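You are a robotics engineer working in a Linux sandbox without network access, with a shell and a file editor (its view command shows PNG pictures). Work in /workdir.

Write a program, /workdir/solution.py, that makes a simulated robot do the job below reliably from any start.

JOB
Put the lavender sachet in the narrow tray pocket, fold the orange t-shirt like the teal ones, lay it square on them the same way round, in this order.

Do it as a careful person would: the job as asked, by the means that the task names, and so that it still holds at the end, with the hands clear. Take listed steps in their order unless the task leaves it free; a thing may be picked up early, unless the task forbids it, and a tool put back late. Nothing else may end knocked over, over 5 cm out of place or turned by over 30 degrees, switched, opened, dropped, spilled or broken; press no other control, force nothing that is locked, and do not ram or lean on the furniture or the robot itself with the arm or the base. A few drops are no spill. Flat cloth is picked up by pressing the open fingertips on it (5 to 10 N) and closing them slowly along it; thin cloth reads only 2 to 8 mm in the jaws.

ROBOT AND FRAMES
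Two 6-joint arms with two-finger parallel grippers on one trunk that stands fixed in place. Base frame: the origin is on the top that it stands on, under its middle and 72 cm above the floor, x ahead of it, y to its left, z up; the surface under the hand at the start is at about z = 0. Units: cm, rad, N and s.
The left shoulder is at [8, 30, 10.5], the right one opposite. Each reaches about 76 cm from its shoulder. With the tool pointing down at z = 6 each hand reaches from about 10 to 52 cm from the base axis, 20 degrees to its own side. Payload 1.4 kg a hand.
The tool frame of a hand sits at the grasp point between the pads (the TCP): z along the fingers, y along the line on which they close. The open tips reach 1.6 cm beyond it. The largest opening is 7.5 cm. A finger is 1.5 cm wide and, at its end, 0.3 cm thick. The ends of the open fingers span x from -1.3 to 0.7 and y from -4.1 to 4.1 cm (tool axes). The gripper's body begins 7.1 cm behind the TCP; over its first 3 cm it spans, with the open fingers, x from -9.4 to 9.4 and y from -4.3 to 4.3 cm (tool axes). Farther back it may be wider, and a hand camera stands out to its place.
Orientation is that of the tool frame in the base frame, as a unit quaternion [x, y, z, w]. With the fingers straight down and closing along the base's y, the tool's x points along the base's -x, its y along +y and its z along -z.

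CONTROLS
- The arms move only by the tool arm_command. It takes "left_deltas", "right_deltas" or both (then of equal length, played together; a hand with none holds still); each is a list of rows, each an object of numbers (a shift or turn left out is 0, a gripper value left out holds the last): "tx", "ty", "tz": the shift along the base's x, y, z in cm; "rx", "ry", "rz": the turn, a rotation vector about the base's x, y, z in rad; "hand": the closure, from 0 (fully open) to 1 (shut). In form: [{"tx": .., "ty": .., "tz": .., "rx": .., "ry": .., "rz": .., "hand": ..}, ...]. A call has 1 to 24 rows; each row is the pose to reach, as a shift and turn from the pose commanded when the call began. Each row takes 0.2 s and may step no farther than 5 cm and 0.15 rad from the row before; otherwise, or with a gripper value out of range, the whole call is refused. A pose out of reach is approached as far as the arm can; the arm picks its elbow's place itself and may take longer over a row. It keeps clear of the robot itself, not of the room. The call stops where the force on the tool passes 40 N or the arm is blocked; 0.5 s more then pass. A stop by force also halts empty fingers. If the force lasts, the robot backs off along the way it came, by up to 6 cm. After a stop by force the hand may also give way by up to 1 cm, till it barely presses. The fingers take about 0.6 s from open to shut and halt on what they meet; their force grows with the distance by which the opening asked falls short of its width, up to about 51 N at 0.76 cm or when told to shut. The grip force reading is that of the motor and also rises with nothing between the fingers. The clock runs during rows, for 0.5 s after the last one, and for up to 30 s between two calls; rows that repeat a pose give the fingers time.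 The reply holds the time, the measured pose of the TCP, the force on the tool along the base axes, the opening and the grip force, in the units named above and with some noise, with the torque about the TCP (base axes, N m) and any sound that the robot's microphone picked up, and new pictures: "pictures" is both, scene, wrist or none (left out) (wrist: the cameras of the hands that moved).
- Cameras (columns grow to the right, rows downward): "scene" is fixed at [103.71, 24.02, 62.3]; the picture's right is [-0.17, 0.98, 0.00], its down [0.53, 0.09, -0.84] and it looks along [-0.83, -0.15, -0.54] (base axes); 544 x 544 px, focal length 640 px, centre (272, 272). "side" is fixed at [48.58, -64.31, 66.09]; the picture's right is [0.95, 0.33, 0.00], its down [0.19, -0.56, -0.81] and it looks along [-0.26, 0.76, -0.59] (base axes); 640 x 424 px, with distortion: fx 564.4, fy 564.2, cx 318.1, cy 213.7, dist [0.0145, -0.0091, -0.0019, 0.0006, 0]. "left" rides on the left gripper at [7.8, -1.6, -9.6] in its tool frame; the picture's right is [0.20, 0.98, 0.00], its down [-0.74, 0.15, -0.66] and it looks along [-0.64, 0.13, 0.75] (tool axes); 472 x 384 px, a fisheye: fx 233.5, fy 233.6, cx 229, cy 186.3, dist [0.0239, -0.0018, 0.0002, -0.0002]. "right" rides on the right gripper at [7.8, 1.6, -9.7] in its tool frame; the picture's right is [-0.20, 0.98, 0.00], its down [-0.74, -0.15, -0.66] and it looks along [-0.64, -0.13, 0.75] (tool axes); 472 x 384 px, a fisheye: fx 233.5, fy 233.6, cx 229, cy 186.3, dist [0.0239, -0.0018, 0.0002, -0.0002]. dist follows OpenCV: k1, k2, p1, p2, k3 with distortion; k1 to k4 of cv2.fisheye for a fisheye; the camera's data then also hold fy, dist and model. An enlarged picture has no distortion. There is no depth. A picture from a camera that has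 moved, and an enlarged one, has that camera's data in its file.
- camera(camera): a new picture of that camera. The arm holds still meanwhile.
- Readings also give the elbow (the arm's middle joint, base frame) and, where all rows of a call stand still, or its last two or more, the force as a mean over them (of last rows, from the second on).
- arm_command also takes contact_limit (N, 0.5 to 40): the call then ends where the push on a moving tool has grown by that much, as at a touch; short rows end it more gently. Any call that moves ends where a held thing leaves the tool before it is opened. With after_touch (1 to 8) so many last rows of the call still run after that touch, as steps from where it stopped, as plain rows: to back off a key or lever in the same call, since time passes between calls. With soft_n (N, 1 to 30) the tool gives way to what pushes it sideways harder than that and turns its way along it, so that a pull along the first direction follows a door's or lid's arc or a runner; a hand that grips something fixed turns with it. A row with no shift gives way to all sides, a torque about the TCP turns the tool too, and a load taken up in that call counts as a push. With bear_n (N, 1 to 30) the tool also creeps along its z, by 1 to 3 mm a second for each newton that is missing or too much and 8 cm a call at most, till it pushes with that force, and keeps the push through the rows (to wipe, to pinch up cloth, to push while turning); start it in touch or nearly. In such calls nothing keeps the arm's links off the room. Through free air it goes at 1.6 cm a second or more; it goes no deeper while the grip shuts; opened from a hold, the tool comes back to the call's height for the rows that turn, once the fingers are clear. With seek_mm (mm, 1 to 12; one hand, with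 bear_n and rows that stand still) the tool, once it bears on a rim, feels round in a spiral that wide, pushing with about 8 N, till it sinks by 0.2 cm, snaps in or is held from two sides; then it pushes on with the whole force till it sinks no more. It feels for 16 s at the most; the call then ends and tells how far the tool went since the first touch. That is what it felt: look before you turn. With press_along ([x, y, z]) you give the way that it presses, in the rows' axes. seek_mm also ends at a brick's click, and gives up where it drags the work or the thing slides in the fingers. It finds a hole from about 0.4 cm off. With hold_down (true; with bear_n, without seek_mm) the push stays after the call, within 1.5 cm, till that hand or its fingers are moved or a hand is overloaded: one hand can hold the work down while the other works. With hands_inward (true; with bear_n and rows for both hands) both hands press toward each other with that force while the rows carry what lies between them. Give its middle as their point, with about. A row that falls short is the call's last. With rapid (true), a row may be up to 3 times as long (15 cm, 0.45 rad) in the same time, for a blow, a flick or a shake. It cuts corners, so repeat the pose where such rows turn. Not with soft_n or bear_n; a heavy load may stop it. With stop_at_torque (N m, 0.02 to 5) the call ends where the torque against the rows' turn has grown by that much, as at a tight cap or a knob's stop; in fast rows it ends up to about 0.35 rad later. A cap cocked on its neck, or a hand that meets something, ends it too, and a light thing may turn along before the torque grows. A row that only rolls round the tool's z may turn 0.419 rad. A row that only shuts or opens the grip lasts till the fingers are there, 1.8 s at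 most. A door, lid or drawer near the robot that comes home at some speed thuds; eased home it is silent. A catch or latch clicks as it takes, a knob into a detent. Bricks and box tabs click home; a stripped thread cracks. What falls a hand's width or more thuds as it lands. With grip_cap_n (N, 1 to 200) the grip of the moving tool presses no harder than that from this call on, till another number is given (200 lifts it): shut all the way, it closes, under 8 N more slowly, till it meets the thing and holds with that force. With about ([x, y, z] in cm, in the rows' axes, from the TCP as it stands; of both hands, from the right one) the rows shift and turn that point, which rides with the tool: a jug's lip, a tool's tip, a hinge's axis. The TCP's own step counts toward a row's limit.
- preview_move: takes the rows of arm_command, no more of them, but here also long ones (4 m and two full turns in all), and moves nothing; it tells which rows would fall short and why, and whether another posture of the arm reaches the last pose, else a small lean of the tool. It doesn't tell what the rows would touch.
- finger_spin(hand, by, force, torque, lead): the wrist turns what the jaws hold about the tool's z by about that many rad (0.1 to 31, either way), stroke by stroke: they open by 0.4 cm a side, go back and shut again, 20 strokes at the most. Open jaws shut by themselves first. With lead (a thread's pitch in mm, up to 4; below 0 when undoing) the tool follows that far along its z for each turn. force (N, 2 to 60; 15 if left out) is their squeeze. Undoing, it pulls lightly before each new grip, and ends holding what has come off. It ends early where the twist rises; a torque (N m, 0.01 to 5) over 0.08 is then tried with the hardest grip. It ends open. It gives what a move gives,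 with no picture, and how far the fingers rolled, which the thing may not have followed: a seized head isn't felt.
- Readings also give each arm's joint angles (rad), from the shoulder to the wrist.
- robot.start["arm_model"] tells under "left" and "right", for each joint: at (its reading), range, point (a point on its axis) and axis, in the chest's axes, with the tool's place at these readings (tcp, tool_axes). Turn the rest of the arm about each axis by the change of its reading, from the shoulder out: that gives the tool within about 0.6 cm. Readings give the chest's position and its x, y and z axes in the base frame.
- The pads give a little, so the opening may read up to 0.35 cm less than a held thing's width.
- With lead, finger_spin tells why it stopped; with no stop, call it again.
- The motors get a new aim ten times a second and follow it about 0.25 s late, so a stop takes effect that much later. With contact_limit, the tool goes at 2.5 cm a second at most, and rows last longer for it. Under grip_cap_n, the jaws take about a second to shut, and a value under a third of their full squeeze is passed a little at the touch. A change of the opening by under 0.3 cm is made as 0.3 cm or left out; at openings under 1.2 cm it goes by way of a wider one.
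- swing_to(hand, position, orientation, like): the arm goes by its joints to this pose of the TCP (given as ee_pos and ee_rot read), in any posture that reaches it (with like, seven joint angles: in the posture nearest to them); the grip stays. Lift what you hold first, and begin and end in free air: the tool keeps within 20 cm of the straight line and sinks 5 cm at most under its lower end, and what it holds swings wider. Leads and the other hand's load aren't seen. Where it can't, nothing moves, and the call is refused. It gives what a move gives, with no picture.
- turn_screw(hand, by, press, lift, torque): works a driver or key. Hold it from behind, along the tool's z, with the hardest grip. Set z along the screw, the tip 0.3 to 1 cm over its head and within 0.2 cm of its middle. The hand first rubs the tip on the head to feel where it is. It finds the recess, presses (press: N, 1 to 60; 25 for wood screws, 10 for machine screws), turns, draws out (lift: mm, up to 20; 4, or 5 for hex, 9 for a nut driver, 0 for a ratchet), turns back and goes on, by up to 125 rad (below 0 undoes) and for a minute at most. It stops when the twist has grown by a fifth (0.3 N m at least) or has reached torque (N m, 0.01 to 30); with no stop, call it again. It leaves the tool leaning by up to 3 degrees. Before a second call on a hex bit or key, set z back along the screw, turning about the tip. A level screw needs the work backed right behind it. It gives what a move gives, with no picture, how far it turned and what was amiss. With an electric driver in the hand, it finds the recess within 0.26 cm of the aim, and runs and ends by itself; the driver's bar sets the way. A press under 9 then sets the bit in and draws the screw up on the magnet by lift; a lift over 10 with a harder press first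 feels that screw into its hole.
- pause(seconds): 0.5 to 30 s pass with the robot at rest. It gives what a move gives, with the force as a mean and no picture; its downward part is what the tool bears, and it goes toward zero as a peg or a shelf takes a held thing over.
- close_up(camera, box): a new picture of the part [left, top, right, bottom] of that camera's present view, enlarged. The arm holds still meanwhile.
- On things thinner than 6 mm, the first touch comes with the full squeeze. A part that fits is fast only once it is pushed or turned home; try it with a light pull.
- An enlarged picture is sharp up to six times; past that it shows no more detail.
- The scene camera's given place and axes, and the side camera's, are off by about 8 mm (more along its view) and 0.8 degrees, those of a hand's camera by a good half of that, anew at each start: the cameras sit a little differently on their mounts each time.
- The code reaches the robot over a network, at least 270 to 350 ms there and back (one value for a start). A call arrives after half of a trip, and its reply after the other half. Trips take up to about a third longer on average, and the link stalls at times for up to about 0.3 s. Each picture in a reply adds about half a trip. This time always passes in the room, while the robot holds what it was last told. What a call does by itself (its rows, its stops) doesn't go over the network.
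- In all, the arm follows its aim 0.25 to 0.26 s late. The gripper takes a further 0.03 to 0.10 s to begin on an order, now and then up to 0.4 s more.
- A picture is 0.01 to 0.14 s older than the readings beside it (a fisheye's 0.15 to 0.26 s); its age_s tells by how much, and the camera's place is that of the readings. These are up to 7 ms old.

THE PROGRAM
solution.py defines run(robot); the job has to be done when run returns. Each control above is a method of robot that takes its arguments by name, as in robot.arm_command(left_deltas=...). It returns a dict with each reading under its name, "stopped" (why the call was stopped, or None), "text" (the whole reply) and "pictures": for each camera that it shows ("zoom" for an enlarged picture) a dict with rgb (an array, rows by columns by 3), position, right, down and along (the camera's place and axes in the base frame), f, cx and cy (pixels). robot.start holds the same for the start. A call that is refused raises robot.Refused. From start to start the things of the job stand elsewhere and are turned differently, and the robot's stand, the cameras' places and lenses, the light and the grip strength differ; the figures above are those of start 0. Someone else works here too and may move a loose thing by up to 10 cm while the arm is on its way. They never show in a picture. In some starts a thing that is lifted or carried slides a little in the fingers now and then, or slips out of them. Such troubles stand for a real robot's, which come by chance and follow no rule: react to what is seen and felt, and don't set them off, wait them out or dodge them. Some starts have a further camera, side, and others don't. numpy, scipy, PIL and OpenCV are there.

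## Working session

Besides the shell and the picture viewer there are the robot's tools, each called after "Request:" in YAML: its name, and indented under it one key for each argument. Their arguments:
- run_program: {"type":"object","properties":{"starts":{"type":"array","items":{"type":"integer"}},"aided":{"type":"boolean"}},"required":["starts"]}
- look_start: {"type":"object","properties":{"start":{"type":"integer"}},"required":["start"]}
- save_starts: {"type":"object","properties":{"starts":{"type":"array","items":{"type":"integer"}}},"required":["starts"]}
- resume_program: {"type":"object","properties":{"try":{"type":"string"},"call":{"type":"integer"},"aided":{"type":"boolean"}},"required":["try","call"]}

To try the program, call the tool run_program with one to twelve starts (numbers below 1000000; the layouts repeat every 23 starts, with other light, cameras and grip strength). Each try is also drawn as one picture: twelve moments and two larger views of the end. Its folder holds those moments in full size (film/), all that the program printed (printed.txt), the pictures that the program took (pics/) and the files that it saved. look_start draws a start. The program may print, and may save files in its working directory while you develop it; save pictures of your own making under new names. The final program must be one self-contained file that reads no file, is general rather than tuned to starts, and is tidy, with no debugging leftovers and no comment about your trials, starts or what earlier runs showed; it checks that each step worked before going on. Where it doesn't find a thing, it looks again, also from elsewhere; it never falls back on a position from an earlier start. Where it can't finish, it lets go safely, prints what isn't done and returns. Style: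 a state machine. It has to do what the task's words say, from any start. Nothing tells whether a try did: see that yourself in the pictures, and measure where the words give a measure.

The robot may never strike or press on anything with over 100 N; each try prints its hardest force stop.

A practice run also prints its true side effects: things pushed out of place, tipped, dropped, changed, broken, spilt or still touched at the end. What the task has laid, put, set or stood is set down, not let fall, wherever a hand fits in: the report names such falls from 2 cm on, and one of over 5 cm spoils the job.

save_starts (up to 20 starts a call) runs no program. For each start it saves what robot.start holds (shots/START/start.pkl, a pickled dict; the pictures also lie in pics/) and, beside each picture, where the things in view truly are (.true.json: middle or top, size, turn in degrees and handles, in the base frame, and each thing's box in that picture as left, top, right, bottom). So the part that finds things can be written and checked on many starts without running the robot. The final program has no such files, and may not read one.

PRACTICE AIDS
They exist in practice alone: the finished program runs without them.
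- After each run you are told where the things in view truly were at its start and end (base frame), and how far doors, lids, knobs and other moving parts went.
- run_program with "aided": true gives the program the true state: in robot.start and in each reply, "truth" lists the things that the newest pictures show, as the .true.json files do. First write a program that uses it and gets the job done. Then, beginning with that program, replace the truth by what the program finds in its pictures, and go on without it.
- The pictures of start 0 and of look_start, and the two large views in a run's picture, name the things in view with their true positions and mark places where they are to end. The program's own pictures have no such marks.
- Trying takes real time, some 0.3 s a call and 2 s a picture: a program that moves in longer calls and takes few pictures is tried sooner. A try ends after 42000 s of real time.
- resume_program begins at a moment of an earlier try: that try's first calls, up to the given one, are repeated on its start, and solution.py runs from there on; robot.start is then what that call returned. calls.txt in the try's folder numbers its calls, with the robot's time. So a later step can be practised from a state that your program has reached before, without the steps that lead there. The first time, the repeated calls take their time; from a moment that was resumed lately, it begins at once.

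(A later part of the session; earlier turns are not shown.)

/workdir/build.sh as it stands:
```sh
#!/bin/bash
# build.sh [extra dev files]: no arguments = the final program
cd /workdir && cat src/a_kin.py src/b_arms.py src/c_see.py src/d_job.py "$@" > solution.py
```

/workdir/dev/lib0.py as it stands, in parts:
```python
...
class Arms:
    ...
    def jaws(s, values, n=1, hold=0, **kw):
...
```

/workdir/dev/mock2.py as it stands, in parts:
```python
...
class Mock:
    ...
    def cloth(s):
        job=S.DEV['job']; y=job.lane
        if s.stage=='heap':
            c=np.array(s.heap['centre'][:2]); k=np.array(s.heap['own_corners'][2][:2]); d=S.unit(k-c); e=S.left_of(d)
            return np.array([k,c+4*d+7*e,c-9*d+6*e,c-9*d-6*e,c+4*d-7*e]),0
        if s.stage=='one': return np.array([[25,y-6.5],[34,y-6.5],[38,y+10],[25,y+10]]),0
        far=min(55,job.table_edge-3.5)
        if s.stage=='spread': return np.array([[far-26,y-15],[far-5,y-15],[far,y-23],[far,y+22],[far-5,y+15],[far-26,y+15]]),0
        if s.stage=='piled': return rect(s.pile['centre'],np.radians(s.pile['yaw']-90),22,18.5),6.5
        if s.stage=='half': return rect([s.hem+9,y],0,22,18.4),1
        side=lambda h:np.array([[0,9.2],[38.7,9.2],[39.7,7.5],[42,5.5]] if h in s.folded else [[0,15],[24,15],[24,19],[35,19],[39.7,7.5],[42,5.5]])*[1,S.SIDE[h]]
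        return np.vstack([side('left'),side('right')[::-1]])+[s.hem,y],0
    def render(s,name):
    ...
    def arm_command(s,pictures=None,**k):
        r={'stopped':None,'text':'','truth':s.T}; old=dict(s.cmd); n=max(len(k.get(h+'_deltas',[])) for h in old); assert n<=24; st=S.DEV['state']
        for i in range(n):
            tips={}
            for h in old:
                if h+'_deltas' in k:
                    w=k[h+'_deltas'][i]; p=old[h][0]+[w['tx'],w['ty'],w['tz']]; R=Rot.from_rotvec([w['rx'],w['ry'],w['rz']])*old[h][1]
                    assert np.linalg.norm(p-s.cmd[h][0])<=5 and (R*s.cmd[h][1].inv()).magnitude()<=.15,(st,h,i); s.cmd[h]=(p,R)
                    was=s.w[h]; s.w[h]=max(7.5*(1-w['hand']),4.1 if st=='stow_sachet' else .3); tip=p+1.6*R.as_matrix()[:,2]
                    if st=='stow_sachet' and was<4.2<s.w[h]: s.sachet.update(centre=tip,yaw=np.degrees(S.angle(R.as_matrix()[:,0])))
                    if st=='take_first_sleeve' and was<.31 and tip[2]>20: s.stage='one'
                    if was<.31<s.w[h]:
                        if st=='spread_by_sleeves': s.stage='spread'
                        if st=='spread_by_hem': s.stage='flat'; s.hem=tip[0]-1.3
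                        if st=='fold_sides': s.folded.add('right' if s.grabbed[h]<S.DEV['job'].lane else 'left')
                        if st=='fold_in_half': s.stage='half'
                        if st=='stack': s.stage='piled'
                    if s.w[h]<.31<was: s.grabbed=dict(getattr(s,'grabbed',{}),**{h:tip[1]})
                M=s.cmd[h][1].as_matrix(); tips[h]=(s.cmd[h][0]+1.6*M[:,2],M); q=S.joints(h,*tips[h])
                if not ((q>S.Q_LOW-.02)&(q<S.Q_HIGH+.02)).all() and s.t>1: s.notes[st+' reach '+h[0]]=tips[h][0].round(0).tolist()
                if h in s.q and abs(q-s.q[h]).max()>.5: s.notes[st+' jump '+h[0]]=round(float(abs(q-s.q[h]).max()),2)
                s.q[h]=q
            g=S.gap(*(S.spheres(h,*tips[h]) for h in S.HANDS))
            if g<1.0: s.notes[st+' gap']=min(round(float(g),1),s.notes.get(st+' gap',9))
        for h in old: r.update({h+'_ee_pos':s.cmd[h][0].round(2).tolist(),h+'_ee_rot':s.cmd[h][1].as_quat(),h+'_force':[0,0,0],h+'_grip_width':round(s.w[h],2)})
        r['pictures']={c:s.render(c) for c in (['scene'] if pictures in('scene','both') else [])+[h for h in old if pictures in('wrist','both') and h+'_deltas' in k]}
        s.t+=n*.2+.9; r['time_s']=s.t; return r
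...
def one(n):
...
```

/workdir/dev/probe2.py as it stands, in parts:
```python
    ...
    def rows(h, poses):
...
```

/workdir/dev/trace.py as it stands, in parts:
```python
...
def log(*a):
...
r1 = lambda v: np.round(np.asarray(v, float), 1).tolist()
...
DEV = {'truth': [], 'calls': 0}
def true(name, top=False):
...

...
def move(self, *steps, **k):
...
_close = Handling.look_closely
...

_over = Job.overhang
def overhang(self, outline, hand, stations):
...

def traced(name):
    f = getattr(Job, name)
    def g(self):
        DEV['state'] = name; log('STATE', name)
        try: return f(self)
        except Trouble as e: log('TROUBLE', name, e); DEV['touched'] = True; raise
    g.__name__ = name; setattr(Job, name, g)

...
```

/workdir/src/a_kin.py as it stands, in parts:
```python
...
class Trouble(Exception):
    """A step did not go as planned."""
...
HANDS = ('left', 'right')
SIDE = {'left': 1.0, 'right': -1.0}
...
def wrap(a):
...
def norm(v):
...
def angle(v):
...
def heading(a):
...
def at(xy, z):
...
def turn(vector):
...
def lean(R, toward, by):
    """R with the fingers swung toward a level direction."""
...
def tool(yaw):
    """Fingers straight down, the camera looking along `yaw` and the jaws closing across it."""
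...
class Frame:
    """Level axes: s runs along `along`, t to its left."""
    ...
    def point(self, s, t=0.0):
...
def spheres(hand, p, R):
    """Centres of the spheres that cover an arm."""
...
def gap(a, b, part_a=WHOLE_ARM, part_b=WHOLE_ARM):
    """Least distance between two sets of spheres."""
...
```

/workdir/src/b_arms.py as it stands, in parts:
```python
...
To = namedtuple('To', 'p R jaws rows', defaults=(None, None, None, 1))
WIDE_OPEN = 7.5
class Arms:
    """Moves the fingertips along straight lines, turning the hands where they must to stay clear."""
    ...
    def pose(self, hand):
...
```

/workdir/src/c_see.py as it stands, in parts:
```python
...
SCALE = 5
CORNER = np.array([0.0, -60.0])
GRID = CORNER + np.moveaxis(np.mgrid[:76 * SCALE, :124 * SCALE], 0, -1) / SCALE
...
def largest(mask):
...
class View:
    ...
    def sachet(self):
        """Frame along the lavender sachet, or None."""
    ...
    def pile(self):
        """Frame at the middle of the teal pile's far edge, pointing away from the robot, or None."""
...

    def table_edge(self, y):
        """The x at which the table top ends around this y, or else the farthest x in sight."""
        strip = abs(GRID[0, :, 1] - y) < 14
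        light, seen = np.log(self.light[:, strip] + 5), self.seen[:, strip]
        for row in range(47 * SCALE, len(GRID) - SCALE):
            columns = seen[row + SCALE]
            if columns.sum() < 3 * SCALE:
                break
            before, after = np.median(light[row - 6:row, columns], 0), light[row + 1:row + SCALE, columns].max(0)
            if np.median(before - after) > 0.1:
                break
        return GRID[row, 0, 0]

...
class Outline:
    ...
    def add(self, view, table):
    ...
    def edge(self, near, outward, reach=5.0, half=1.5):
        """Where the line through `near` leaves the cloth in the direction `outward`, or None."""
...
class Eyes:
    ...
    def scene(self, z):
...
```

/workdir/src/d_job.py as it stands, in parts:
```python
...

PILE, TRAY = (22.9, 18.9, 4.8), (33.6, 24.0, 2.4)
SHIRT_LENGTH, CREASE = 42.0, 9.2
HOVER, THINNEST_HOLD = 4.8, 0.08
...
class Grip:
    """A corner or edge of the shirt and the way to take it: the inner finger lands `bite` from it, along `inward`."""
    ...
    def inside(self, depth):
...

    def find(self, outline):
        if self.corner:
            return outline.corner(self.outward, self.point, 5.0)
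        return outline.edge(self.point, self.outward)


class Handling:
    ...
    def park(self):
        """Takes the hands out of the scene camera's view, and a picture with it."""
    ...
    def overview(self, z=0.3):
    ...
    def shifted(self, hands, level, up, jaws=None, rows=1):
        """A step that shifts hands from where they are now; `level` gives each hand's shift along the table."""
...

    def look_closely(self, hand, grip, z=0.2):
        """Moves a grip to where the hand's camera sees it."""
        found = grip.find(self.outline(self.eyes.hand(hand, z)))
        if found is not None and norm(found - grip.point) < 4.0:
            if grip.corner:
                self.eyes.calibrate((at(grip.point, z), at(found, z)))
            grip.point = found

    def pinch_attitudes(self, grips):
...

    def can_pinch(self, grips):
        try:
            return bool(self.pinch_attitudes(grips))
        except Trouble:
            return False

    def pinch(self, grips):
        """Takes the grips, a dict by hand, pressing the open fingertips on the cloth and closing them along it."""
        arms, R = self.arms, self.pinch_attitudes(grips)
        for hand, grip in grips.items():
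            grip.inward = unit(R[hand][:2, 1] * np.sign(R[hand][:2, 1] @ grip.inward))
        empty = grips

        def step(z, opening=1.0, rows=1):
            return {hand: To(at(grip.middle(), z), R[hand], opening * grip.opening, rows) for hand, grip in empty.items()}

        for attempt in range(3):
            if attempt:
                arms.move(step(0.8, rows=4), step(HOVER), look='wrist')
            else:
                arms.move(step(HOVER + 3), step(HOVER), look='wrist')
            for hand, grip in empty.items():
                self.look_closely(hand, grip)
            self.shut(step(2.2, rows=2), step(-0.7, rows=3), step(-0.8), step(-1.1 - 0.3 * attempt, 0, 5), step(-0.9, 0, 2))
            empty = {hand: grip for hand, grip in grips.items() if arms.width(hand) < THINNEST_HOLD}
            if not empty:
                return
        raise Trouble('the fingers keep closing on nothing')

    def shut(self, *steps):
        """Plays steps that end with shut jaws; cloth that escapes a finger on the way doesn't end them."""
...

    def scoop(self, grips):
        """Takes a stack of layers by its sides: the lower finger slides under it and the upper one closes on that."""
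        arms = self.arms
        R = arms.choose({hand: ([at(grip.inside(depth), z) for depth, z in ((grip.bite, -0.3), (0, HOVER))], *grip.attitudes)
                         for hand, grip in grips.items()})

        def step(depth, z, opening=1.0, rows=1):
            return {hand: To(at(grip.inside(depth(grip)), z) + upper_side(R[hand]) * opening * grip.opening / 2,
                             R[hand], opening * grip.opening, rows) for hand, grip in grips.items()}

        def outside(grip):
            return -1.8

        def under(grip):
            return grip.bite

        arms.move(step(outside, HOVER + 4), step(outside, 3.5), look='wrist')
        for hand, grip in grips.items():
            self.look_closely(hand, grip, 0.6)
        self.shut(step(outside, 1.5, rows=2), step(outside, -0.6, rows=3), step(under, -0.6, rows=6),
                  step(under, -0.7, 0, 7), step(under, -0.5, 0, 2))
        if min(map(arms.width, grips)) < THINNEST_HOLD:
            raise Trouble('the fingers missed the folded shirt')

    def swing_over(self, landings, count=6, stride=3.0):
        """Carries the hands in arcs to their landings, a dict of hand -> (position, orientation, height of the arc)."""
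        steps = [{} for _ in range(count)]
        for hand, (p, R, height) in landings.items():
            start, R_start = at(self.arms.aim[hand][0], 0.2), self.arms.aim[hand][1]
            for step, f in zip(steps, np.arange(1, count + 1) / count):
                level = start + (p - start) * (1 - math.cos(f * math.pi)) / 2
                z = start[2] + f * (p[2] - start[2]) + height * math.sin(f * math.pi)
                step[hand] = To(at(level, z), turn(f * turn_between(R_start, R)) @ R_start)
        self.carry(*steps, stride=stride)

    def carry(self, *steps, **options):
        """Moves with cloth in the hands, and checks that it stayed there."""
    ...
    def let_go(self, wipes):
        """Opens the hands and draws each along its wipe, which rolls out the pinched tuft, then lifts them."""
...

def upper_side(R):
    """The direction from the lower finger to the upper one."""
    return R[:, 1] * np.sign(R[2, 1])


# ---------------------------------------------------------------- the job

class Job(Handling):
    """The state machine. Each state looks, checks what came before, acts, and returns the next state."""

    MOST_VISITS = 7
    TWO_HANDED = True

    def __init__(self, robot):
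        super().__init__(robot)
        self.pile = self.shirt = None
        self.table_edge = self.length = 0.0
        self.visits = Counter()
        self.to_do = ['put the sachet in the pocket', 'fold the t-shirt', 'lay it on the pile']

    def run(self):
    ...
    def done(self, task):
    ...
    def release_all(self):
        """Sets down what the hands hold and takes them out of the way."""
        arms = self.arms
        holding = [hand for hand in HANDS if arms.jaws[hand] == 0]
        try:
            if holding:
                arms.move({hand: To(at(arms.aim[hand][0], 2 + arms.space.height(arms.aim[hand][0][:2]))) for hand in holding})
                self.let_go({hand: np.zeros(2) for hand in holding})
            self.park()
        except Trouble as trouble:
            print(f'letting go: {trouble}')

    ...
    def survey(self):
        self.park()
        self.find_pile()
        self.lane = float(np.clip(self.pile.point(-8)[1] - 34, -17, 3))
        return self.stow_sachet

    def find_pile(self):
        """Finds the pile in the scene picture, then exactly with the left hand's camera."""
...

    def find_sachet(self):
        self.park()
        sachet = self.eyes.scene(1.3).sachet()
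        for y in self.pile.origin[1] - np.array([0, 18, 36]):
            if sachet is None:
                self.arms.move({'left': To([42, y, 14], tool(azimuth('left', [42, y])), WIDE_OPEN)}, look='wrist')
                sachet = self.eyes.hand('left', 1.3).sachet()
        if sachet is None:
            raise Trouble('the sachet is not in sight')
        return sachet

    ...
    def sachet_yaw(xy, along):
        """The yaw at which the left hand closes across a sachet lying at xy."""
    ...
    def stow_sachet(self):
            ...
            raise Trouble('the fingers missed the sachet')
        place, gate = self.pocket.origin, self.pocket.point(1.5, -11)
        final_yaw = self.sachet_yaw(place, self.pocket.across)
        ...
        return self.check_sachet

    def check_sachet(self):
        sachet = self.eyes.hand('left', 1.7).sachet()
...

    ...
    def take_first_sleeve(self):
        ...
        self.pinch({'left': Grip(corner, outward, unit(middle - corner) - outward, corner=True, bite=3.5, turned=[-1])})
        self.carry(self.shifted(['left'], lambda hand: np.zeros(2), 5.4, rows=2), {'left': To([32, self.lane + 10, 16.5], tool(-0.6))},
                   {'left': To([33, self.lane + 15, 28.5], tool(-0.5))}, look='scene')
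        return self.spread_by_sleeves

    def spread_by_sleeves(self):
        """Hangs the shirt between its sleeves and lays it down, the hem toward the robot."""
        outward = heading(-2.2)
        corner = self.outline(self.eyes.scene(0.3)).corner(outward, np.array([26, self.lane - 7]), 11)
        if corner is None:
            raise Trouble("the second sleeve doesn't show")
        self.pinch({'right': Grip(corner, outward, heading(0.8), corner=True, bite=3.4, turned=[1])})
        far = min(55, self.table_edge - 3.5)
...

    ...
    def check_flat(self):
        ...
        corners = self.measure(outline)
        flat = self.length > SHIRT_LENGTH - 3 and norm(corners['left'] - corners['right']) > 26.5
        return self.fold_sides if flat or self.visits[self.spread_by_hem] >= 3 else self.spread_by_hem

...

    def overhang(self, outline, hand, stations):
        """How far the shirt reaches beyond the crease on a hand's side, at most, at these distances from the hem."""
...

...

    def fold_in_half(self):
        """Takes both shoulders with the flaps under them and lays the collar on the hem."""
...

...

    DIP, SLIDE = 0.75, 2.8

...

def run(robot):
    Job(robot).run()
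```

```bash
cd /workdir && cp -r src src_014 && python - <<'E'
import re
p='src/c_see.py'; s=open(p).read()
s=s.replace('''    def table_edge(self, y):''','''    def pocket(self, guess):
        """Frame across the tray's pocket, fitted to its two long walls, or None. Their tops are lighter than their insides."""
        s, t = np.mgrid[-6:6.01:0.1, -9:9.01:0.4]
        light = np.float32(np.where(self.seen, np.log(self.light + 8), np.nan))
        width, best, found = 58, 0.1, None
        shifts = s[width // 2 + 2:-width // 2 - 2, 0]
        for swerve in np.arange(-0.15, 0.151, 0.01):
            frame = Frame(guess.origin, guess.along + swerve * guess.across)
            cells = (frame.point(s[..., None], t[..., None]) - CORNER) * SCALE
            patch = cv2.remap(light, np.float32(cells[..., ::-1]), None, cv2.INTER_LINEAR)
            rise = np.nan_to_num(np.clip(patch[4:] - patch[:-4], -0.15, 0.15)).mean(1)
            near, far = -rise[:-width], rise[width:]
            score = np.minimum(near + far, 3 * np.minimum(near, far) + 0.05) * (abs(shifts) < 2.2)
            if score.max() > best:
                best, found = score.max(), Frame(frame.point(shifts[score.argmax()]), frame.along)
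        return found

    def table_edge(self, y):''')
open(p,'w').write(s)

p='src/d_job.py'; s=open(p).read()
# --- handling
a=s.index('    def scoop(self, grips):'); b=s.index('    def swing_over(')
s=s[:a]+'''    def gather(self, grips, more_dip):
        """Takes a stack of layers by its sides: the inner fingers hold it down and the outer ones push its edges up to them."""
        arms, R = self.arms, self.pinch_attitudes(grips)

        def step(closure, z, rows=1):
            poses = {}
            for hand, grip in grips.items():
                opening, leant = (1 - closure) * grip.opening, lean(R[hand], grip.inward, closure * more_dip)
                to_inner = leant[:, 1] * np.sign(leant[:2, 1] @ grip.inward) * opening / 2
                middle = grip.inside(grip.bite - 0.8 * closure) - to_inner[:2]
                poses[hand] = To(at(middle, z + abs(to_inner[2])), leant, opening, rows)
            return poses

        arms.move(step(0, HOVER + 3), step(0, HOVER), look='wrist')
        for hand, grip in grips.items():
            self.look_closely(hand, grip, 0.8)
        self.shut(step(0, 2.5, 2), step(0, -0.4, 3), step(0, -0.5), step(0.5, -0.5, 4), step(1, -0.3, 4), step(1, -0.2, 2))
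        if min(map(arms.width, grips)) < THINNEST_HOLD:
            raise Trouble('the fingers missed the folded shirt')

'''+s[b:]
s=s.replace('''    def look_closely(self, hand, grip, z=0.2):
        """Moves a grip to where the hand's camera sees it."""
        found = grip.find(self.outline(self.eyes.hand(hand, z)))
        if found is not None and norm(found - grip.point) < 4.0:
            if grip.corner:''','''    def look_closely(self, hand, grip, z=0.2, reach=4.0):
        """Moves a grip to where the hand's camera sees it, if that is within `reach`."""
        found = grip.find(self.outline(self.eyes.hand(hand, z)), reach + 1)
        if found is not None and norm(found - grip.point) < reach:
            if grip.corner and reach <= 4.0:''')
s=s.replace('''    def find(self, outline):
        if self.corner:
            return outline.corner(self.outward, self.point, 5.0)
        return outline.edge(self.point, self.outward)''','''    def find(self, outline, reach):
        if self.corner:
            return outline.corner(self.outward, self.point, reach)
        return outline.edge(self.point, self.outward, reach)''')
s=s.replace("                self.look_closely(hand, grip)\n","                self.look_closely(hand, grip, reach=4.0 + 3 * attempt)\n")
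a=s.index('    def can_pinch('); b=s.index('    def pinch(self')
s=s[:a]+s[b:]
s=s.replace("    MOST_VISITS = 7\n    TWO_HANDED = True\n","    MOST_VISITS = 10\n")
s=s.replace("holding = [hand for hand in HANDS if arms.jaws[hand] == 0]\n        try:","holding = [hand for hand in HANDS if arms.jaws[hand] < 2.5]\n        try:")

# --- pocket
s=s.replace('''        self.find_pile()
        self.lane''','''        self.find_pile()
        self.find_pocket()
        self.lane''')
s=s.replace('''    def find_sachet(self):''','''    def find_pocket(self):
        """Looks down into the pocket, with the hand turned as it will be with the sachet."""
        place = self.pocket.origin
        self.arms.move({'left': To(at(place, 9), tool(self.sachet_yaw(place, self.pocket.across)), WIDE_OPEN)},
                       {'left': To(at(place, 6), rows=2)}, look='wrist')
        self.pocket = self.eyes.hand('left', TRAY[2]).pocket(self.pocket) or self.pocket

    def find_sachet(self):''')
a=s.index("        place, gate = self.pocket.origin"); b=s.index('    def check_sachet(')
s=s[:a]+'''        seated = arms.pose('left')[0][2] - arms.space.height(sachet.origin) + POCKET_FLOOR
        place, gate = self.pocket.origin, self.pocket.point(1.5, -11)
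        final_yaw = self.sachet_yaw(place, self.pocket.across)
        arms.move({'left': To(at(sachet.origin, 4.4), rows=2)}, {'left': To(at(gate, 4.4), tool((yaw + final_yaw) / 2))},
                  {'left': To(at(place, 4.4), tool(final_yaw))}, stride=3.0)
        # A hand that stops too high has met a wall of the pocket.
        for shift in (0.0, 0.7, -0.7, 1.4, -1.4, 0.0):
            place = self.pocket.point(shift)
            arms.move({'left': To(at(arms.aim['left'][0], 4.4), rows=2)}, {'left': To(at(place, 4.4), rows=2)},
                      {'left': To(at(place, 1.3), rows=5)}, {'left': To()})
            if arms.pose('left')[0][2] < max(seated, 1.7) + 0.55:
                break
        arms.move({'left': To(jaws=4.9, rows=3)}, {'left': To(at(place, 6.5), rows=4)}, {'left': To(jaws=WIDE_OPEN, rows=2)},
                  grip_cap_n=200, look='wrist')
        return self.check_sachet

'''+s[b:]
s=s.replace("seated = arms.pose('left')[0][2] - arms.space.height(sachet.origin) + POCKET_FLOOR","seated = min(arms.pose('left')[0][2], 1.5) + POCKET_FLOOR")
s=s.replace("PILE, TRAY = (22.9, 18.9, 4.8), (33.6, 24.0, 2.4)\n","PILE, TRAY, POCKET_FLOOR = (22.9, 18.9, 4.8), (33.6, 24.0, 2.4), 0.6\n")

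# --- sleeves
s=s.replace('''        self.carry(self.shifted(['left'], lambda hand: np.zeros(2), 5.4, rows=2), {'left': To([32, self.lane + 10, 16.5], tool(-0.6))},
                   {'left': To([33, self.lane + 15, 28.5], tool(-0.5))}, look='scene')''','''        y = np.clip(corner[1] + 21, self.lane + 14, self.lane + 22)
        self.carry(self.shifted(['left'], lambda hand: np.zeros(2), 5.4, rows=2), {'left': To([32, y - 5, 16.5], tool(-0.6))},
                   {'left': To([33, y, 28.5], tool(-0.5))}, look='scene')''')
s=s.replace('''        outward = heading(-2.2)
        corner = self.outline(self.eyes.scene(0.3)).corner(outward, np.array([26, self.lane - 7]), 11)
        if corner is None:
            raise Trouble("the second sleeve doesn't show")
        self.pinch({'right': Grip(corner, outward, heading(0.8),''','''        around = self.arms.aim['left'][0][:2] - [3, 24]
        corner = self.outline(self.eyes.scene(0.3)).corner(heading(-1.9), around, 11)
        if corner is None:
            raise Trouble("the second sleeve doesn't show")
        self.pinch({'right': Grip(corner, heading(-2.2), heading(0.8),''')
s=s.replace("self.length > SHIRT_LENGTH - 3 and","self.length > SHIRT_LENGTH - 1.2 and")

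# --- folds
a=s.index('    def overhang('); b=s.index('    def fold_in_half(')
s=s[:a]+'''    def half_width(self, outline, hand, stations):
        """How far the shirt reaches out on a hand's side, at most, at these distances from the hem."""
        outward = SIDE[hand] * self.shirt.across
        edges = [outline.edge(self.shirt.point(s) + 15 * outward, outward, reach=11) for s in stations]
        return max((SIDE[hand] * self.shirt.t(edge) for edge in edges if edge is not None), default=None)

    def fold_sides(self):
        """Folds in the next part of a side that still reaches out too far."""
        outline = self.overview(0.8)
        for hand in HANDS:
            for part in self.PARTS:
                reach = self.half_width(outline, hand, part.stations)
                if (reach or part.unfolded * (not self.folds[hand, part])) > part.widest and self.folds[hand, part] < 2:
                    self.folds[hand, part] += 1
                    self.fold_part(hand, part, reach or part.unfolded)
                    return self.fold_sides
        return self.fold_in_half

    def fold_part(self, hand, part, reach):
        shirt, outward = self.shirt, SIDE[hand] * self.shirt.across
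        grip = Grip(shirt.point(part.held) + reach * outward, outward, -outward, bite=part.bite, opening=part.bite + 0.8)
        self.pinch({hand: grip})
        held = grip.inside(grip.bite)
        landing = held - 2 * max((held - shirt.origin) @ outward - part.crease, 1.5) * outward + part.ahead * shirt.along
        height = max(3.2, 0.36 * norm(landing - grip.middle()))
        self.swing_over({hand: (at(landing, part.z), lean(self.arms.aim[hand][1], outward, 0.45), height)})
        self.let_go({hand: -2.5 * outward})

'''+s[b:]
s=s.replace("    MOST_VISITS = 10\n",'''    MOST_VISITS = 10
    PARTS = (Part((4, 7), 7, 15.0, 11.6, 8.0, 0.0, 2.5, 1.3), Part((27, 30, 33), 30, 18.7, 12.2, 9.0, 1.5, 2.8, 1.7))
''')
s=s.replace('''# ---------------------------------------------------------------- the job
''','''# ---------------------------------------------------------------- the job

Part = namedtuple('Part', 'stations held unfolded widest crease ahead bite z')

''')
s=s.replace("        self.visits = Counter()\n","        self.visits, self.folds = Counter(), Counter()\n")

# --- stack
a=s.index('    DIP, SLIDE = 0.75'); b=s.index('def run(robot):')
s=s[:a]+'''    DIP, MORE_DIP, BITE = 0.2, 0.25, 4.0

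    def stack(self):
        """Lifts the folded shirt by the sides of its open end and lays it on the pile, the fold first."""
        arms, shirt = self.arms, self.shirt
        outline = self.overview(1.7)
        points = GRID[largest(outline.cloth)]
        near, far = np.percentile(shirt.s(points[abs(shirt.t(points)) < 7]), [0.5, 99])
        if far - near > 28:
            return self.fold_in_half
        self.done('fold')
        held = max(near + 5.5, 3.5)
        edges = {hand: outline.edge(shirt.point(held, SIDE[hand] * CREASE), SIDE[hand] * shirt.across) for hand in HANDS}
        if any(edge is None for edge in edges.values()):
            raise Trouble("the folded shirt's sides don't show")
        grips = {hand: Grip(edges[hand], SIDE[hand] * shirt.across, -SIDE[hand] * shirt.across, bite=self.BITE, opening=self.BITE + 1.5,
                            dip=self.DIP, firm=2.0) for hand in HANDS}
        self.gather(grips, self.MORE_DIP)
        start = Frame((grips['left'].point + grips['right'].point) / 2, shirt.along)
        end = Frame(self.pile.point(held - (near + far + PILE[0]) / 2), self.pile.along)
        half_span = norm(grips['left'].point - grips['right'].point) / 2 - self.BITE + 1.1
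        hang, top = far - held, PILE[2]
        R_start = {hand: lean(arms.aim[hand][1], grip.inward, 0.65 - self.DIP - self.MORE_DIP) for hand, grip in grips.items()}
        R_end = {hand: turn([0, 0, angle(end.along) - angle(start.along)]) @ R for hand, R in R_start.items()}

        def step(frame, s, z, rows=1):
            R = R_start if frame is start else R_end
            return {hand: To(at(frame.point(s, SIDE[hand] * half_span), z), R[hand], rows=rows) for hand in HANDS}

        self.carry(step(start, 0.7, 4, 3), step(start, 0.45 * hang, 0.85 * hang), step(start, 0.85 * hang, top + hang + 3),
                   step(end, hang + 0.5, top + hang + 3), step(end, hang + 0.5, top + hang + 1.5, 3), stride=3.2, look='scene')
        self.carry(step(end, hang, top + hang - 0.5), step(end, hang - 6.5, top + hang - 5.5), step(end, 3.5, top + 5),
                   step(end, 0, top + 1.0), step(end, 0, top + 0.7, 2), stride=2.2)

        def withdrawn(out, up, rows):
            return {hand: To(arms.aim[hand][0] + at(SIDE[hand] * out * end.across, up), None, 3.2, rows) for hand in HANDS}

        arms.move(withdrawn(1.5, 0.7, 4), withdrawn(5, 0.5, 4), withdrawn(6.5, 8, 2))
        return self.check_stack

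    def check_stack(self):
        self.park()
        self.done('pile')
        return None


'''+s[b:]
a=s.index('def upper_side(R):'); b=s.index('# ---------------------------------------------------------------- the job')
s=s[:a]+s[b:]
open(p,'w').write(s)

p='dev/trace.py'; s=open(p).read()
s=s.replace("def look_closely(self, hand, grip, z=0.2):\n    seen = grip.point; _close(self, hand, grip, z);","def look_closely(self, hand, grip, z=0.2, reach=4.0):\n    seen = grip.point; _close(self, hand, grip, z, reach);")
a=s.index('_over = Job.overhang'); b=s.index('def traced(')
s=s[:a]+'''_half = Job.half_width
def half_width(self, outline, hand, stations):
    v = _half(self, outline, hand, stations); log('  half_width', hand, stations, v and r1(v)); return v
Job.half_width = half_width

_pocket = Job.find_pocket
def find_pocket(self):
    _pocket(self); po = true('pocket')
    if po:
        f = Frame(po['top'][:2], heading(math.radians(po['yaw'] - 90))); log('  POCKET err s', r1(f.s(self.pocket.origin)), 'yaw', r1(math.degrees(wrap(angle(self.pocket.along) - angle(f.along)))))
Job.find_pocket = find_pocket

'''+s[b:]
open(p,'w').write(s)
p='dev/mock2.py'; s=open(p).read()
s=s.replace("if s.stage=='one': return np.array([[25,y-6.5],[34,y-6.5],[38,y+10],[25,y+10]]),0","if s.stage=='one': y=s.cmd['left'][0][1]-17; return np.array([[25,y-6.5],[34,y-6.5],[38,y+10],[25,y+10]]),0")
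a=s.index("        side=lambda h:np.array([[0,9.2]"); b=s.index("        return np.vstack([side('left')")
s=s[:a]+"        side=lambda h:np.array(([[0,9.2],[38.7,9.2],[39.7,7.5],[42,5.5]] if (h,1) in s.folded else ([[0,9.2],[10,9.5]] if (h,0) in s.folded else [[0,15]])+[[24,15],[24,19],[35,19],[39.7,7.5],[42,5.5]]))*[1,S.SIDE[h]]\n"+s[b:]
s=s.replace("s.folded.add('right' if s.grabbed[h]<S.DEV['job'].lane else 'left')","s.folded.add((h,int(tip[0]-s.hem>22)))")
open(p,'w').write(s)
E
cat > dev/v015.py <<'E'

ORDER = [0, 1, 2, 3, 4, 5, 8, 10, 12, 14, 20, 15]
def variants(job, n):
    v = ORDER.index(n) if n in ORDER else n
    sleeve = lambda ahead, crease: Part((27, 30, 33), 30, 18.7, 12.4, crease, ahead, 2.8, 1.7)
    job.PARTS = ((Part((4, 7), 7, 15.0, 11.6, 8.0, 0.0, 2.5, 1.3), sleeve(1.5, 9.0)),
                 (Part((7, 10), 10, 15.0, 11.8, 7.6, 0.0, 2.5, 1.3), sleeve(3.0, 9.0)),
                 (Part((12, 14), 14, 15.0, 12.0, 7.8, 0.0, 2.5, 1.3), Part((2, 4), 3.5, 15.0, 10.4, 8.0, 0.0, 2.5, 1.3), sleeve(0.0, 9.4)))[v % 3]
    job.DIP, job.MORE_DIP, job.BITE = ((0.2, 0.25, 4.0), (0.32, 0.0, 4.0), (0.2, 0.25, 3.2), (0.1, 0.3, 4.4))[v % 4]
    log('VARIANT folds', v % 3, 'gather', job.DIP, job.MORE_DIP, job.BITE)

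def check_stack(self):
    self.park()
    for s, yaw in ((-7, 0.0), (-11.5, -1.3)):
        self.arms.move({'left': To(at(self.pile.point(s), 13), tool(angle(self.pile.along) + yaw), WIDE_OPEN)}, look='wrist')
    self.park()
    self.done('pile')
Job.check_stack = check_stack
DEV['retrace'] = ('check_stack',)
LIMIT = 290
E
./build.sh dev/trace.py dev/v015.py && OMP_NUM_THREADS=1 python dev/mock2.py
```

```text
0 sim 197 cpu 6 piled {} Done.
1 sim 197 cpu 6 piled {} Done.
2 sim 197 cpu 6 piled {} Done.
3 sim 209 cpu 6 piled {'stack reach l': [39.0, 20.0, 24.0], 'stack jump l': 6.0} Done.
4 sim 198 cpu 8 piled {} Done.
5 sim 198 cpu 6 piled {} Done.
6 sim 197 cpu 7 piled {} Done.
7 sim 198 cpu 8 piled {} Done.
8 sim 198 cpu 6 piled {} Done.
9 sim 197 cpu 6 piled {} Done.
10 sim 198 cpu 7 piled {} Done.
11 sim 197 cpu 6 piled {} Done.
12 sim 198 cpu 6 piled {} Done.
13 sim 198 cpu 5 piled {} Done.
14 sim 198 cpu 6 piled {} Done.
15 sim 211 cpu 6 piled {'stack reach l': [33.0, 29.0, 24.0], 'stack jump l': 6.02} Done.
16 sim 199 cpu 6 piled {} Done.
17 sim 198 cpu 6 piled {} Done.
18 sim 196 cpu 6 piled {} Done.
19 sim 198 cpu 6 piled {} Done.
20 sim 199 cpu 6 piled {} Done.
21 sim 198 cpu 6 piled {} Done.
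22 sim 197 cpu 6 piled {} Done.
```

```bash
cd /workdir && cat > /tmp/m.py <<'E'
import sys; sys.path.insert(0,'/workdir/dev')
import mock2, numpy as np
S=mock2.S
_s=S.Arms.send
def send(self,rows,options):
    if S.DEV.get('state')=='stack' and len(rows)==2:
        for i in range(0,len(rows['left']),int(sys.argv[2]) if len(sys.argv)>2 else 3):
            g=S.gap(*(S.spheres(h,*rows[h][i][:2]) for h in S.HANDS))
            print(*(f"{h[0]} {S.r1(rows[h][i][0])} z{np.round(rows[h][i][1][:,2],2).tolist()} y{np.round(rows[h][i][1][:,1],2).tolist()}" for h in S.HANDS),round(float(g),1),file=sys.stderr)
        print(file=sys.stderr)
    _s(self,rows,options)
S.Arms.send=send
print(mock2.one(int(sys.argv[1])))
E
python /tmp/m.py 3 4; python /tmp/m.py 12 5
```

```text
3 sim 208 cpu 7 piled {'stack reach l': [39.0, 20.0, 24.0], 'stack jump l': 6.0} Done.
12 sim 198 cpu 6 piled {} Done.l [20.1, 5.3, 11.0] z[0.24, -0.48, -0.85] y[0.87, 0.49, -0.03] r [20.1, -13.9, 11.0] z[0.21, 0.34, -0.91] y[-0.87, 0.5, -0.01] 8.7
l [23.0, 13.5, 15.0] z[0.28, -0.28, -0.92] y[0.56, 0.83, -0.08] r [23.0, -22.1, 15.0] z[0.28, 0.18, -0.94] y[-0.5, 0.87, 0.01] 23.7
l [26.0, 21.7, 19.0] z[0.21, -0.09, -0.97] y[0.12, 0.99, -0.06] r [26.0, -30.3, 19.0] z[0.25, -0.0, -0.97] y[0.0, 1.0, -0.0] 41.7

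l [25.8, 20.9, 18.5] z[0.21, -0.09, -0.97] y[0.26, 0.97, -0.04] r [25.9, -29.4, 18.5] z[0.24, 0.0, -0.97] y[0.0, 1.0, 0.0] 39.5
l [25.2, 17.5, 16.5] z[0.2, -0.12, -0.97] y[0.72, 0.7, 0.06] r [25.3, -26.1, 16.5] z[0.19, 0.02, -0.98] y[0.0, 1.0, 0.02] 30.3
l [24.6, 14.2, 14.5] z[0.17, -0.14, -0.98] y[0.96, 0.22, 0.14] r [24.7, -22.8, 14.5] z[0.15, 0.04, -0.99] y[-0.0, 1.0, 0.04] 22.0
l [24.0, 10.9, 12.6] z[0.14, -0.14, -0.98] y[0.93, -0.31, 0.18] r [24.1, -19.4, 12.6] z[0.1, 0.06, -0.99] y[-0.0, 1.0, 0.06] 15.4
l [23.4, 7.5, 10.6] z[0.12, -0.13, -0.98] y[0.63, -0.76, 0.18] r [23.5, -16.1, 10.6] z[0.06, 0.08, -1.0] y[-0.0, 1.0, 0.08] 10.6
l [22.8, 4.2, 8.6] z[0.1, -0.11, -0.99] y[0.14, -0.98, 0.12] r [22.9, -12.8, 8.6] z[0.01, 0.1, -1.0] y[-0.0, 1.0, 0.1] 7.2

l [22.7, 3.3, 5.1] z[0.1, -0.1, -0.99] y[0.0, -1.0, 0.1] r [22.7, -11.9, 5.1] z[-0.0, 0.1, -1.0] y[-0.0, 1.0, 0.1] 6.2

l [22.7, 3.2, 3.9] z[0.1, -0.1, -0.99] y[0.0, -1.0, 0.1] r [22.7, -11.9, 3.9] z[-0.0, 0.1, -1.0] y[-0.0, 1.0, 0.1] 6.1
l [22.7, 3.1, -0.1] z[0.1, -0.1, -0.99] y[0.0, -1.0, 0.1] r [22.7, -11.9, -0.1] z[-0.0, 0.1, -1.0] y[-0.0, 1.0, 0.1] 6.0
l [22.7, 2.3, -0.2] z[0.1, -0.21, -0.97] y[0.0, -0.98, 0.21] r [22.7, -11.1, -0.2] z[-0.0, 0.21, -0.98] y[-0.0, 0.98, 0.21] 7.4
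l [22.7, 1.3, -0.3] z[0.1, -0.35, -0.93] y[0.0, -0.94, 0.35] r [22.7, -10.1, -0.3] z[-0.0, 0.35, -0.94] y[-0.0, 0.94, 0.35] 6.0

l [22.9, 1.1, 1.2] z[0.11, -0.46, -0.88] y[0.01, -0.89, 0.46] r [22.9, -9.9, 1.2] z[-0.0, 0.46, -0.89] y[-0.0, 0.89, 0.46] 6.3
l [26.7, 1.3, 8.9] z[0.15, -0.6, -0.78] y[0.1, -0.78, 0.62] r [26.7, -10.1, 8.9] z[-0.0, 0.61, -0.8] y[-0.0, 0.8, 0.61] 7.6
l [33.3, 1.3, 19.0] z[0.24, -0.57, -0.78] y[0.21, -0.76, 0.62] r [33.3, -10.1, 19.0] z[0.03, 0.63, -0.78] y[-0.03, 0.78, 0.63] 7.7
l [37.4, 7.6, 24.1] z[0.44, -0.49, -0.75] y[0.26, -0.74, 0.63] r [37.5, -3.8, 24.1] z[0.09, 0.71, -0.7] y[-0.1, 0.71, 0.7] 7.9
l [38.7, 17.4, 24.1] z[0.6, -0.56, -0.57] y[0.19, -0.58, 0.79] r [39.1, 6.0, 24.1] z[0.13, 0.79, -0.59] y[-0.17, 0.61, 0.78] 8.8
l [38.9, 18.8, 24.1] z[0.44, -0.79, -0.42] y[-0.32, -0.58, 0.74] r [39.3, 7.4, 24.1] z[0.13, 0.81, -0.58] y[-0.18, 0.59, 0.78] 9.2

l [39.1, 20.2, 24.1] z[0.17, -0.92, -0.36] y[-0.75, -0.36, 0.56] r [39.5, 8.8, 24.1] z[0.14, 0.82, -0.56] y[-0.19, 0.58, 0.79] 10.2
l [40.2, 28.1, 24.1] z[0.35, -0.77, -0.53] y[-0.69, -0.59, 0.42] r [40.8, 16.7, 24.1] z[0.15, 0.87, -0.47] y[-0.25, 0.49, 0.83] 9.7
l [41.2, 36.0, 23.6] z[0.47, -0.65, -0.59] y[-0.59, -0.74, 0.33] r [42.0, 24.6, 23.6] z[0.16, 0.91, -0.37] y[-0.31, 0.4, 0.86] 9.4
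l [41.2, 36.0, 22.6] z[0.48, -0.7, -0.53] y[-0.61, -0.7, 0.37] r [42.0, 24.6, 22.6] z[0.16, 0.91, -0.39] y[-0.3, 0.42, 0.86] 9.6

l [41.0, 35.9, 21.6] z[0.49, -0.71, -0.5] y[-0.57, -0.7, 0.43] r [41.8, 24.6, 21.6] z[0.15, 0.9, -0.42] y[-0.29, 0.44, 0.85] 9.5
l [35.9, 35.6, 16.8] z[0.38, -0.66, -0.65] y[-0.43, -0.74, 0.52] r [36.7, 24.2, 16.8] z[0.07, 0.79, -0.61] y[-0.16, 0.61, 0.77] 8.7
l [29.6, 35.2, 11.2] z[0.27, -0.68, -0.69] y[-0.23, -0.74, 0.64] r [30.3, 23.8, 11.2] z[-0.02, 0.64, -0.77] y[-0.07, 0.76, 0.64] 8.1
l [24.5, 34.8, 5.8] z[0.17, -0.68, -0.71] y[-0.07, -0.73, 0.68] r [25.3, 23.4, 5.8] z[-0.04, 0.6, -0.8] y[-0.05, 0.79, 0.61] 7.9

l [24.5, 35.2, 5.7] z[0.17, -0.68, -0.71] y[-0.07, -0.73, 0.68] r [25.3, 23.1, 5.7] z[-0.04, 0.6, -0.8] y[-0.05, 0.79, 0.61] 8.6
l [24.3, 37.2, 6.2] z[0.17, -0.68, -0.71] y[-0.07, -0.73, 0.68] r [25.4, 21.1, 6.2] z[-0.04, 0.6, -0.8] y[-0.05, 0.79, 0.61] 12.6
l [24.1, 40.1, 7.5] z[0.26, -0.63, -0.73] y[-0.14, -0.77, 0.62] r [25.6, 18.1, 7.5] z[-0.04, 0.6, -0.8] y[-0.05, 0.79, 0.61] 16.9
l [24.0, 41.3, 13.5] z[0.59, -0.42, -0.69] y[-0.35, -0.9, 0.26] r [25.7, 17.0, 13.5] z[-0.04, 0.6, -0.8] y[-0.05, 0.79, 0.61] 17.7

l [20.5, 12.5, 11.0] z[0.16, -0.46, -0.88] y[0.87, 0.48, -0.09] r [20.6, -6.7, 11.0] z[0.27, 0.54, -0.79] y[-0.87, 0.49, 0.03] 11.2
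l [23.9, 22.8, 16.0] z[0.27, -0.19, -0.94] y[0.39, 0.92, -0.07] r [24.0, -16.9, 16.0] z[0.29, 0.25, -0.92] y[-0.45, 0.89, 0.09] 28.9
l [26.0, 29.0, 19.0] z[0.25, -0.01, -0.97] y[0.02, 1.0, -0.01] r [26.0, -23.0, 19.0] z[0.21, 0.07, -0.97] y[-0.11, 0.99, 0.05] 41.8

l [25.4, 25.3, 16.9] z[0.2, -0.05, -0.98] y[0.02, 1.0, -0.05] r [25.5, -19.4, 16.9] z[0.17, 0.1, -0.98] y[-0.09, 0.99, 0.08] 35.4
l [23.2, 10.7, 5.3] z[0.0, -0.2, -0.98] y[-0.01, 0.98, -0.2] r [23.3, -4.9, 5.3] z[-0.0, 0.2, -0.98] y[-0.01, 0.98, 0.2] 6.0

l [23.2, 10.8, 4.2] z[0.0, -0.2, -0.98] y[-0.01, 0.98, -0.2] r [23.3, -4.9, 4.2] z[-0.0, 0.2, -0.98] y[-0.01, 0.98, 0.2] 6.1
l [23.2, 10.9, 0.0] z[0.0, -0.2, -0.98] y[-0.01, 0.98, -0.2] r [23.3, -4.9, 0.0] z[-0.0, 0.2, -0.98] y[-0.01, 0.98, 0.2] 6.2
l [23.2, 9.7, -0.1] z[0.0, -0.35, -0.94] y[-0.01, 0.94, -0.35] r [23.3, -3.7, -0.1] z[-0.0, 0.35, -0.94] y[-0.01, 0.94, 0.35] 8.1
l [23.2, 9.0, -0.2] z[0.0, -0.43, -0.9] y[-0.01, 0.9, -0.43] r [23.3, -3.0, -0.2] z[-0.0, 0.43, -0.9] y[-0.01, 0.9, 0.43] 7.1

l [23.5, 9.1, 1.2] z[0.0, -0.49, -0.87] y[-0.01, 0.87, -0.49] r [23.6, -3.1, 1.2] z[-0.0, 0.49, -0.87] y[-0.01, 0.87, 0.49] 7.7
l [28.9, 9.3, 11.3] z[0.0, -0.61, -0.8] y[-0.01, 0.8, -0.61] r [29.0, -3.3, 11.3] z[-0.0, 0.61, -0.8] y[-0.01, 0.8, 0.61] 8.8
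l [37.0, 9.4, 24.0] z[0.05, -0.64, -0.77] y[0.03, 0.77, -0.64] r [37.1, -3.2, 24.0] z[0.03, 0.63, -0.78] y[-0.03, 0.78, 0.63] 9.0
l [38.0, 25.0, 24.0] z[0.32, -0.51, -0.8] y[0.21, 0.86, -0.46] r [38.1, 12.4, 24.0] z[0.13, 0.84, -0.53] y[-0.14, 0.55, 0.82] 9.4
l [39.1, 40.5, 24.0] z[0.51, -0.36, -0.78] y[0.28, 0.93, -0.25] r [39.1, 27.9, 24.0] z[0.18, 0.96, -0.23] y[-0.28, 0.27, 0.92] 10.0

l [39.5, 46.7, 23.0] z[0.58, -0.32, -0.75] y[0.29, 0.94, -0.17] r [39.5, 34.1, 23.0] z[0.19, 0.97, -0.13] y[-0.32, 0.19, 0.93] 10.1

l [39.0, 46.7, 20.5] z[0.53, -0.34, -0.78] y[0.28, 0.94, -0.21] r [39.0, 34.1, 20.5] z[0.18, 0.96, -0.19] y[-0.29, 0.24, 0.93] 10.0
l [30.9, 46.7, 14.0] z[0.35, -0.38, -0.86] y[0.2, 0.93, -0.33] r [30.9, 34.1, 14.0] z[0.1, 0.85, -0.52] y[-0.11, 0.53, 0.84] 9.2
l [24.0, 46.7, 7.1] z[0.13, -0.49, -0.86] y[0.08, 0.87, -0.48] r [24.0, 34.1, 7.1] z[0.03, 0.72, -0.69] y[-0.03, 0.7, 0.72] 3.3

l [22.8, 47.1, 5.7] z[0.1, -0.51, -0.85] y[0.06, 0.86, -0.51] r [22.8, 33.7, 5.7] z[0.02, 0.68, -0.73] y[-0.02, 0.73, 0.68] 2.3
l [22.8, 50.0, 6.1] z[0.14, -0.46, -0.88] y[0.09, 0.89, -0.45] r [22.8, 30.9, 6.1] z[0.02, 0.68, -0.73] y[-0.02, 0.73, 0.68] 4.6
l [22.8, 53.2, 13.5] z[0.32, -0.21, -0.92] y[0.15, 0.97, -0.17] r [22.8, 27.6, 13.5] z[0.02, 0.68, -0.73] y[-0.02, 0.73, 0.68] 9.4
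```

```bash
cd /workdir && sed -i 's/dip=self.DIP, firm=2.0) for hand in HANDS}/dip=self.DIP, turned=[SIDE[hand]], firm=2.0) for hand in HANDS}/' src/d_job.py && ./build.sh dev/trace.py dev/v015.py && OMP_NUM_THREADS=1 python dev/mock2.py 0 1 2 3 4 5 8 10 12 14 20 15 && python /tmp/m.py 15 6 2>&1 | tail -22
```

```text
0 sim 197 cpu 7 piled {} Done.
1 sim 197 cpu 6 piled {} Done.
2 sim 197 cpu 6 piled {} Done.
3 sim 198 cpu 7 piled {} Done.
4 sim 198 cpu 7 piled {} Done.
5 sim 198 cpu 7 piled {} Done.
8 sim 198 cpu 7 piled {} Done.
10 sim 198 cpu 6 piled {} Done.
12 sim 198 cpu 6 piled {} Done.
14 sim 198 cpu 7 piled {} Done.
20 sim 199 cpu 6 piled {} Done.
15 sim 202 cpu 7 piled {} Done.
l [15.1, 10.9, 5.1] z[-0.3, -0.1, -0.95] y[-0.0, 1.0, -0.1] r [15.1, -4.6, 5.1] z[-0.0, 0.1, -1.0] y[-0.0, 1.0, 0.1] 3.8

l [15.1, 10.7, 3.9] z[-0.3, -0.1, -0.95] y[-0.0, 1.0, -0.1] r [15.1, -4.6, 3.9] z[-0.0, 0.1, -1.0] y[-0.0, 1.0, 0.1] 3.6
l [15.1, 10.3, -0.2] z[-0.3, -0.13, -0.95] y[-0.0, 0.99, -0.14] r [15.1, -4.3, -0.2] z[-0.0, 0.14, -0.99] y[-0.0, 0.99, 0.14] 4.1
l [15.1, 8.7, -0.3] z[-0.3, -0.34, -0.89] y[-0.0, 0.94, -0.35] r [15.1, -2.7, -0.3] z[-0.0, 0.35, -0.94] y[-0.0, 0.94, 0.35] 6.0

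l [15.3, 8.5, 1.2] z[-0.3, -0.44, -0.85] y[-0.0, 0.89, -0.46] r [15.3, -2.5, 1.2] z[-0.0, 0.46, -0.89] y[-0.0, 0.89, 0.46] 6.3
l [22.4, 8.7, 13.8] z[-0.3, -0.58, -0.76] y[-0.0, 0.8, -0.61] r [22.4, -2.7, 13.8] z[-0.0, 0.61, -0.8] y[-0.0, 0.8, 0.61] 7.5
l [30.0, 14.6, 24.1] z[0.05, -0.72, -0.69] y[0.29, 0.67, -0.68] r [30.0, 3.2, 24.1] z[0.05, 0.69, -0.72] y[0.04, 0.72, 0.69] 8.4
l [33.3, 32.4, 24.1] z[0.44, -0.36, -0.82] y[0.36, 0.91, -0.21] r [33.3, 21.0, 24.1] z[0.23, 0.86, -0.46] y[0.11, 0.45, 0.89] 8.2

l [36.5, 50.1, 24.1] z[0.51, -0.05, -0.86] y[0.25, 0.96, 0.1] r [36.6, 38.7, 24.1] z[0.41, 0.9, -0.15] y[0.12, 0.11, 0.99] 7.2
l [36.5, 50.1, 22.6] z[0.47, -0.07, -0.88] y[0.26, 0.96, 0.06] r [36.6, 38.7, 22.6] z[0.17, 0.98, 0.11] y[-0.37, -0.04, 0.93] 8.0

l [36.0, 50.1, 20.6] z[0.42, -0.1, -0.9] y[0.25, 0.97, 0.01] r [36.1, 38.7, 20.6] z[0.17, 0.99, -0.01] y[-0.32, 0.07, 0.95] 7.9
l [26.4, 50.1, 12.7] z[0.12, -0.18, -0.98] y[0.18, 0.97, -0.16] r [26.4, 38.7, 12.7] z[0.07, 0.9, -0.43] y[-0.12, 0.44, 0.89] 4.2
l [19.8, 50.1, 5.6] z[-0.12, -0.35, -0.93] y[0.1, 0.93, -0.36] r [19.8, 38.7, 5.6] z[-0.22, 0.86, -0.47] y[-0.06, 0.47, 0.88] 1.6

l [19.8, 50.5, 5.7] z[-0.13, -0.34, -0.93] y[0.09, 0.93, -0.35] r [19.8, 38.3, 5.7] z[-0.23, 0.85, -0.47] y[-0.08, 0.46, 0.88] 1.9
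l [19.7, 54.2, 6.0] z[-0.11, -0.3, -0.95] y[0.1, 0.95, -0.31] r [19.8, 34.6, 6.0] z[-0.23, 0.85, -0.47] y[-0.08, 0.46, 0.88] 4.8

15 sim 202 cpu 7 piled {} Done.
```

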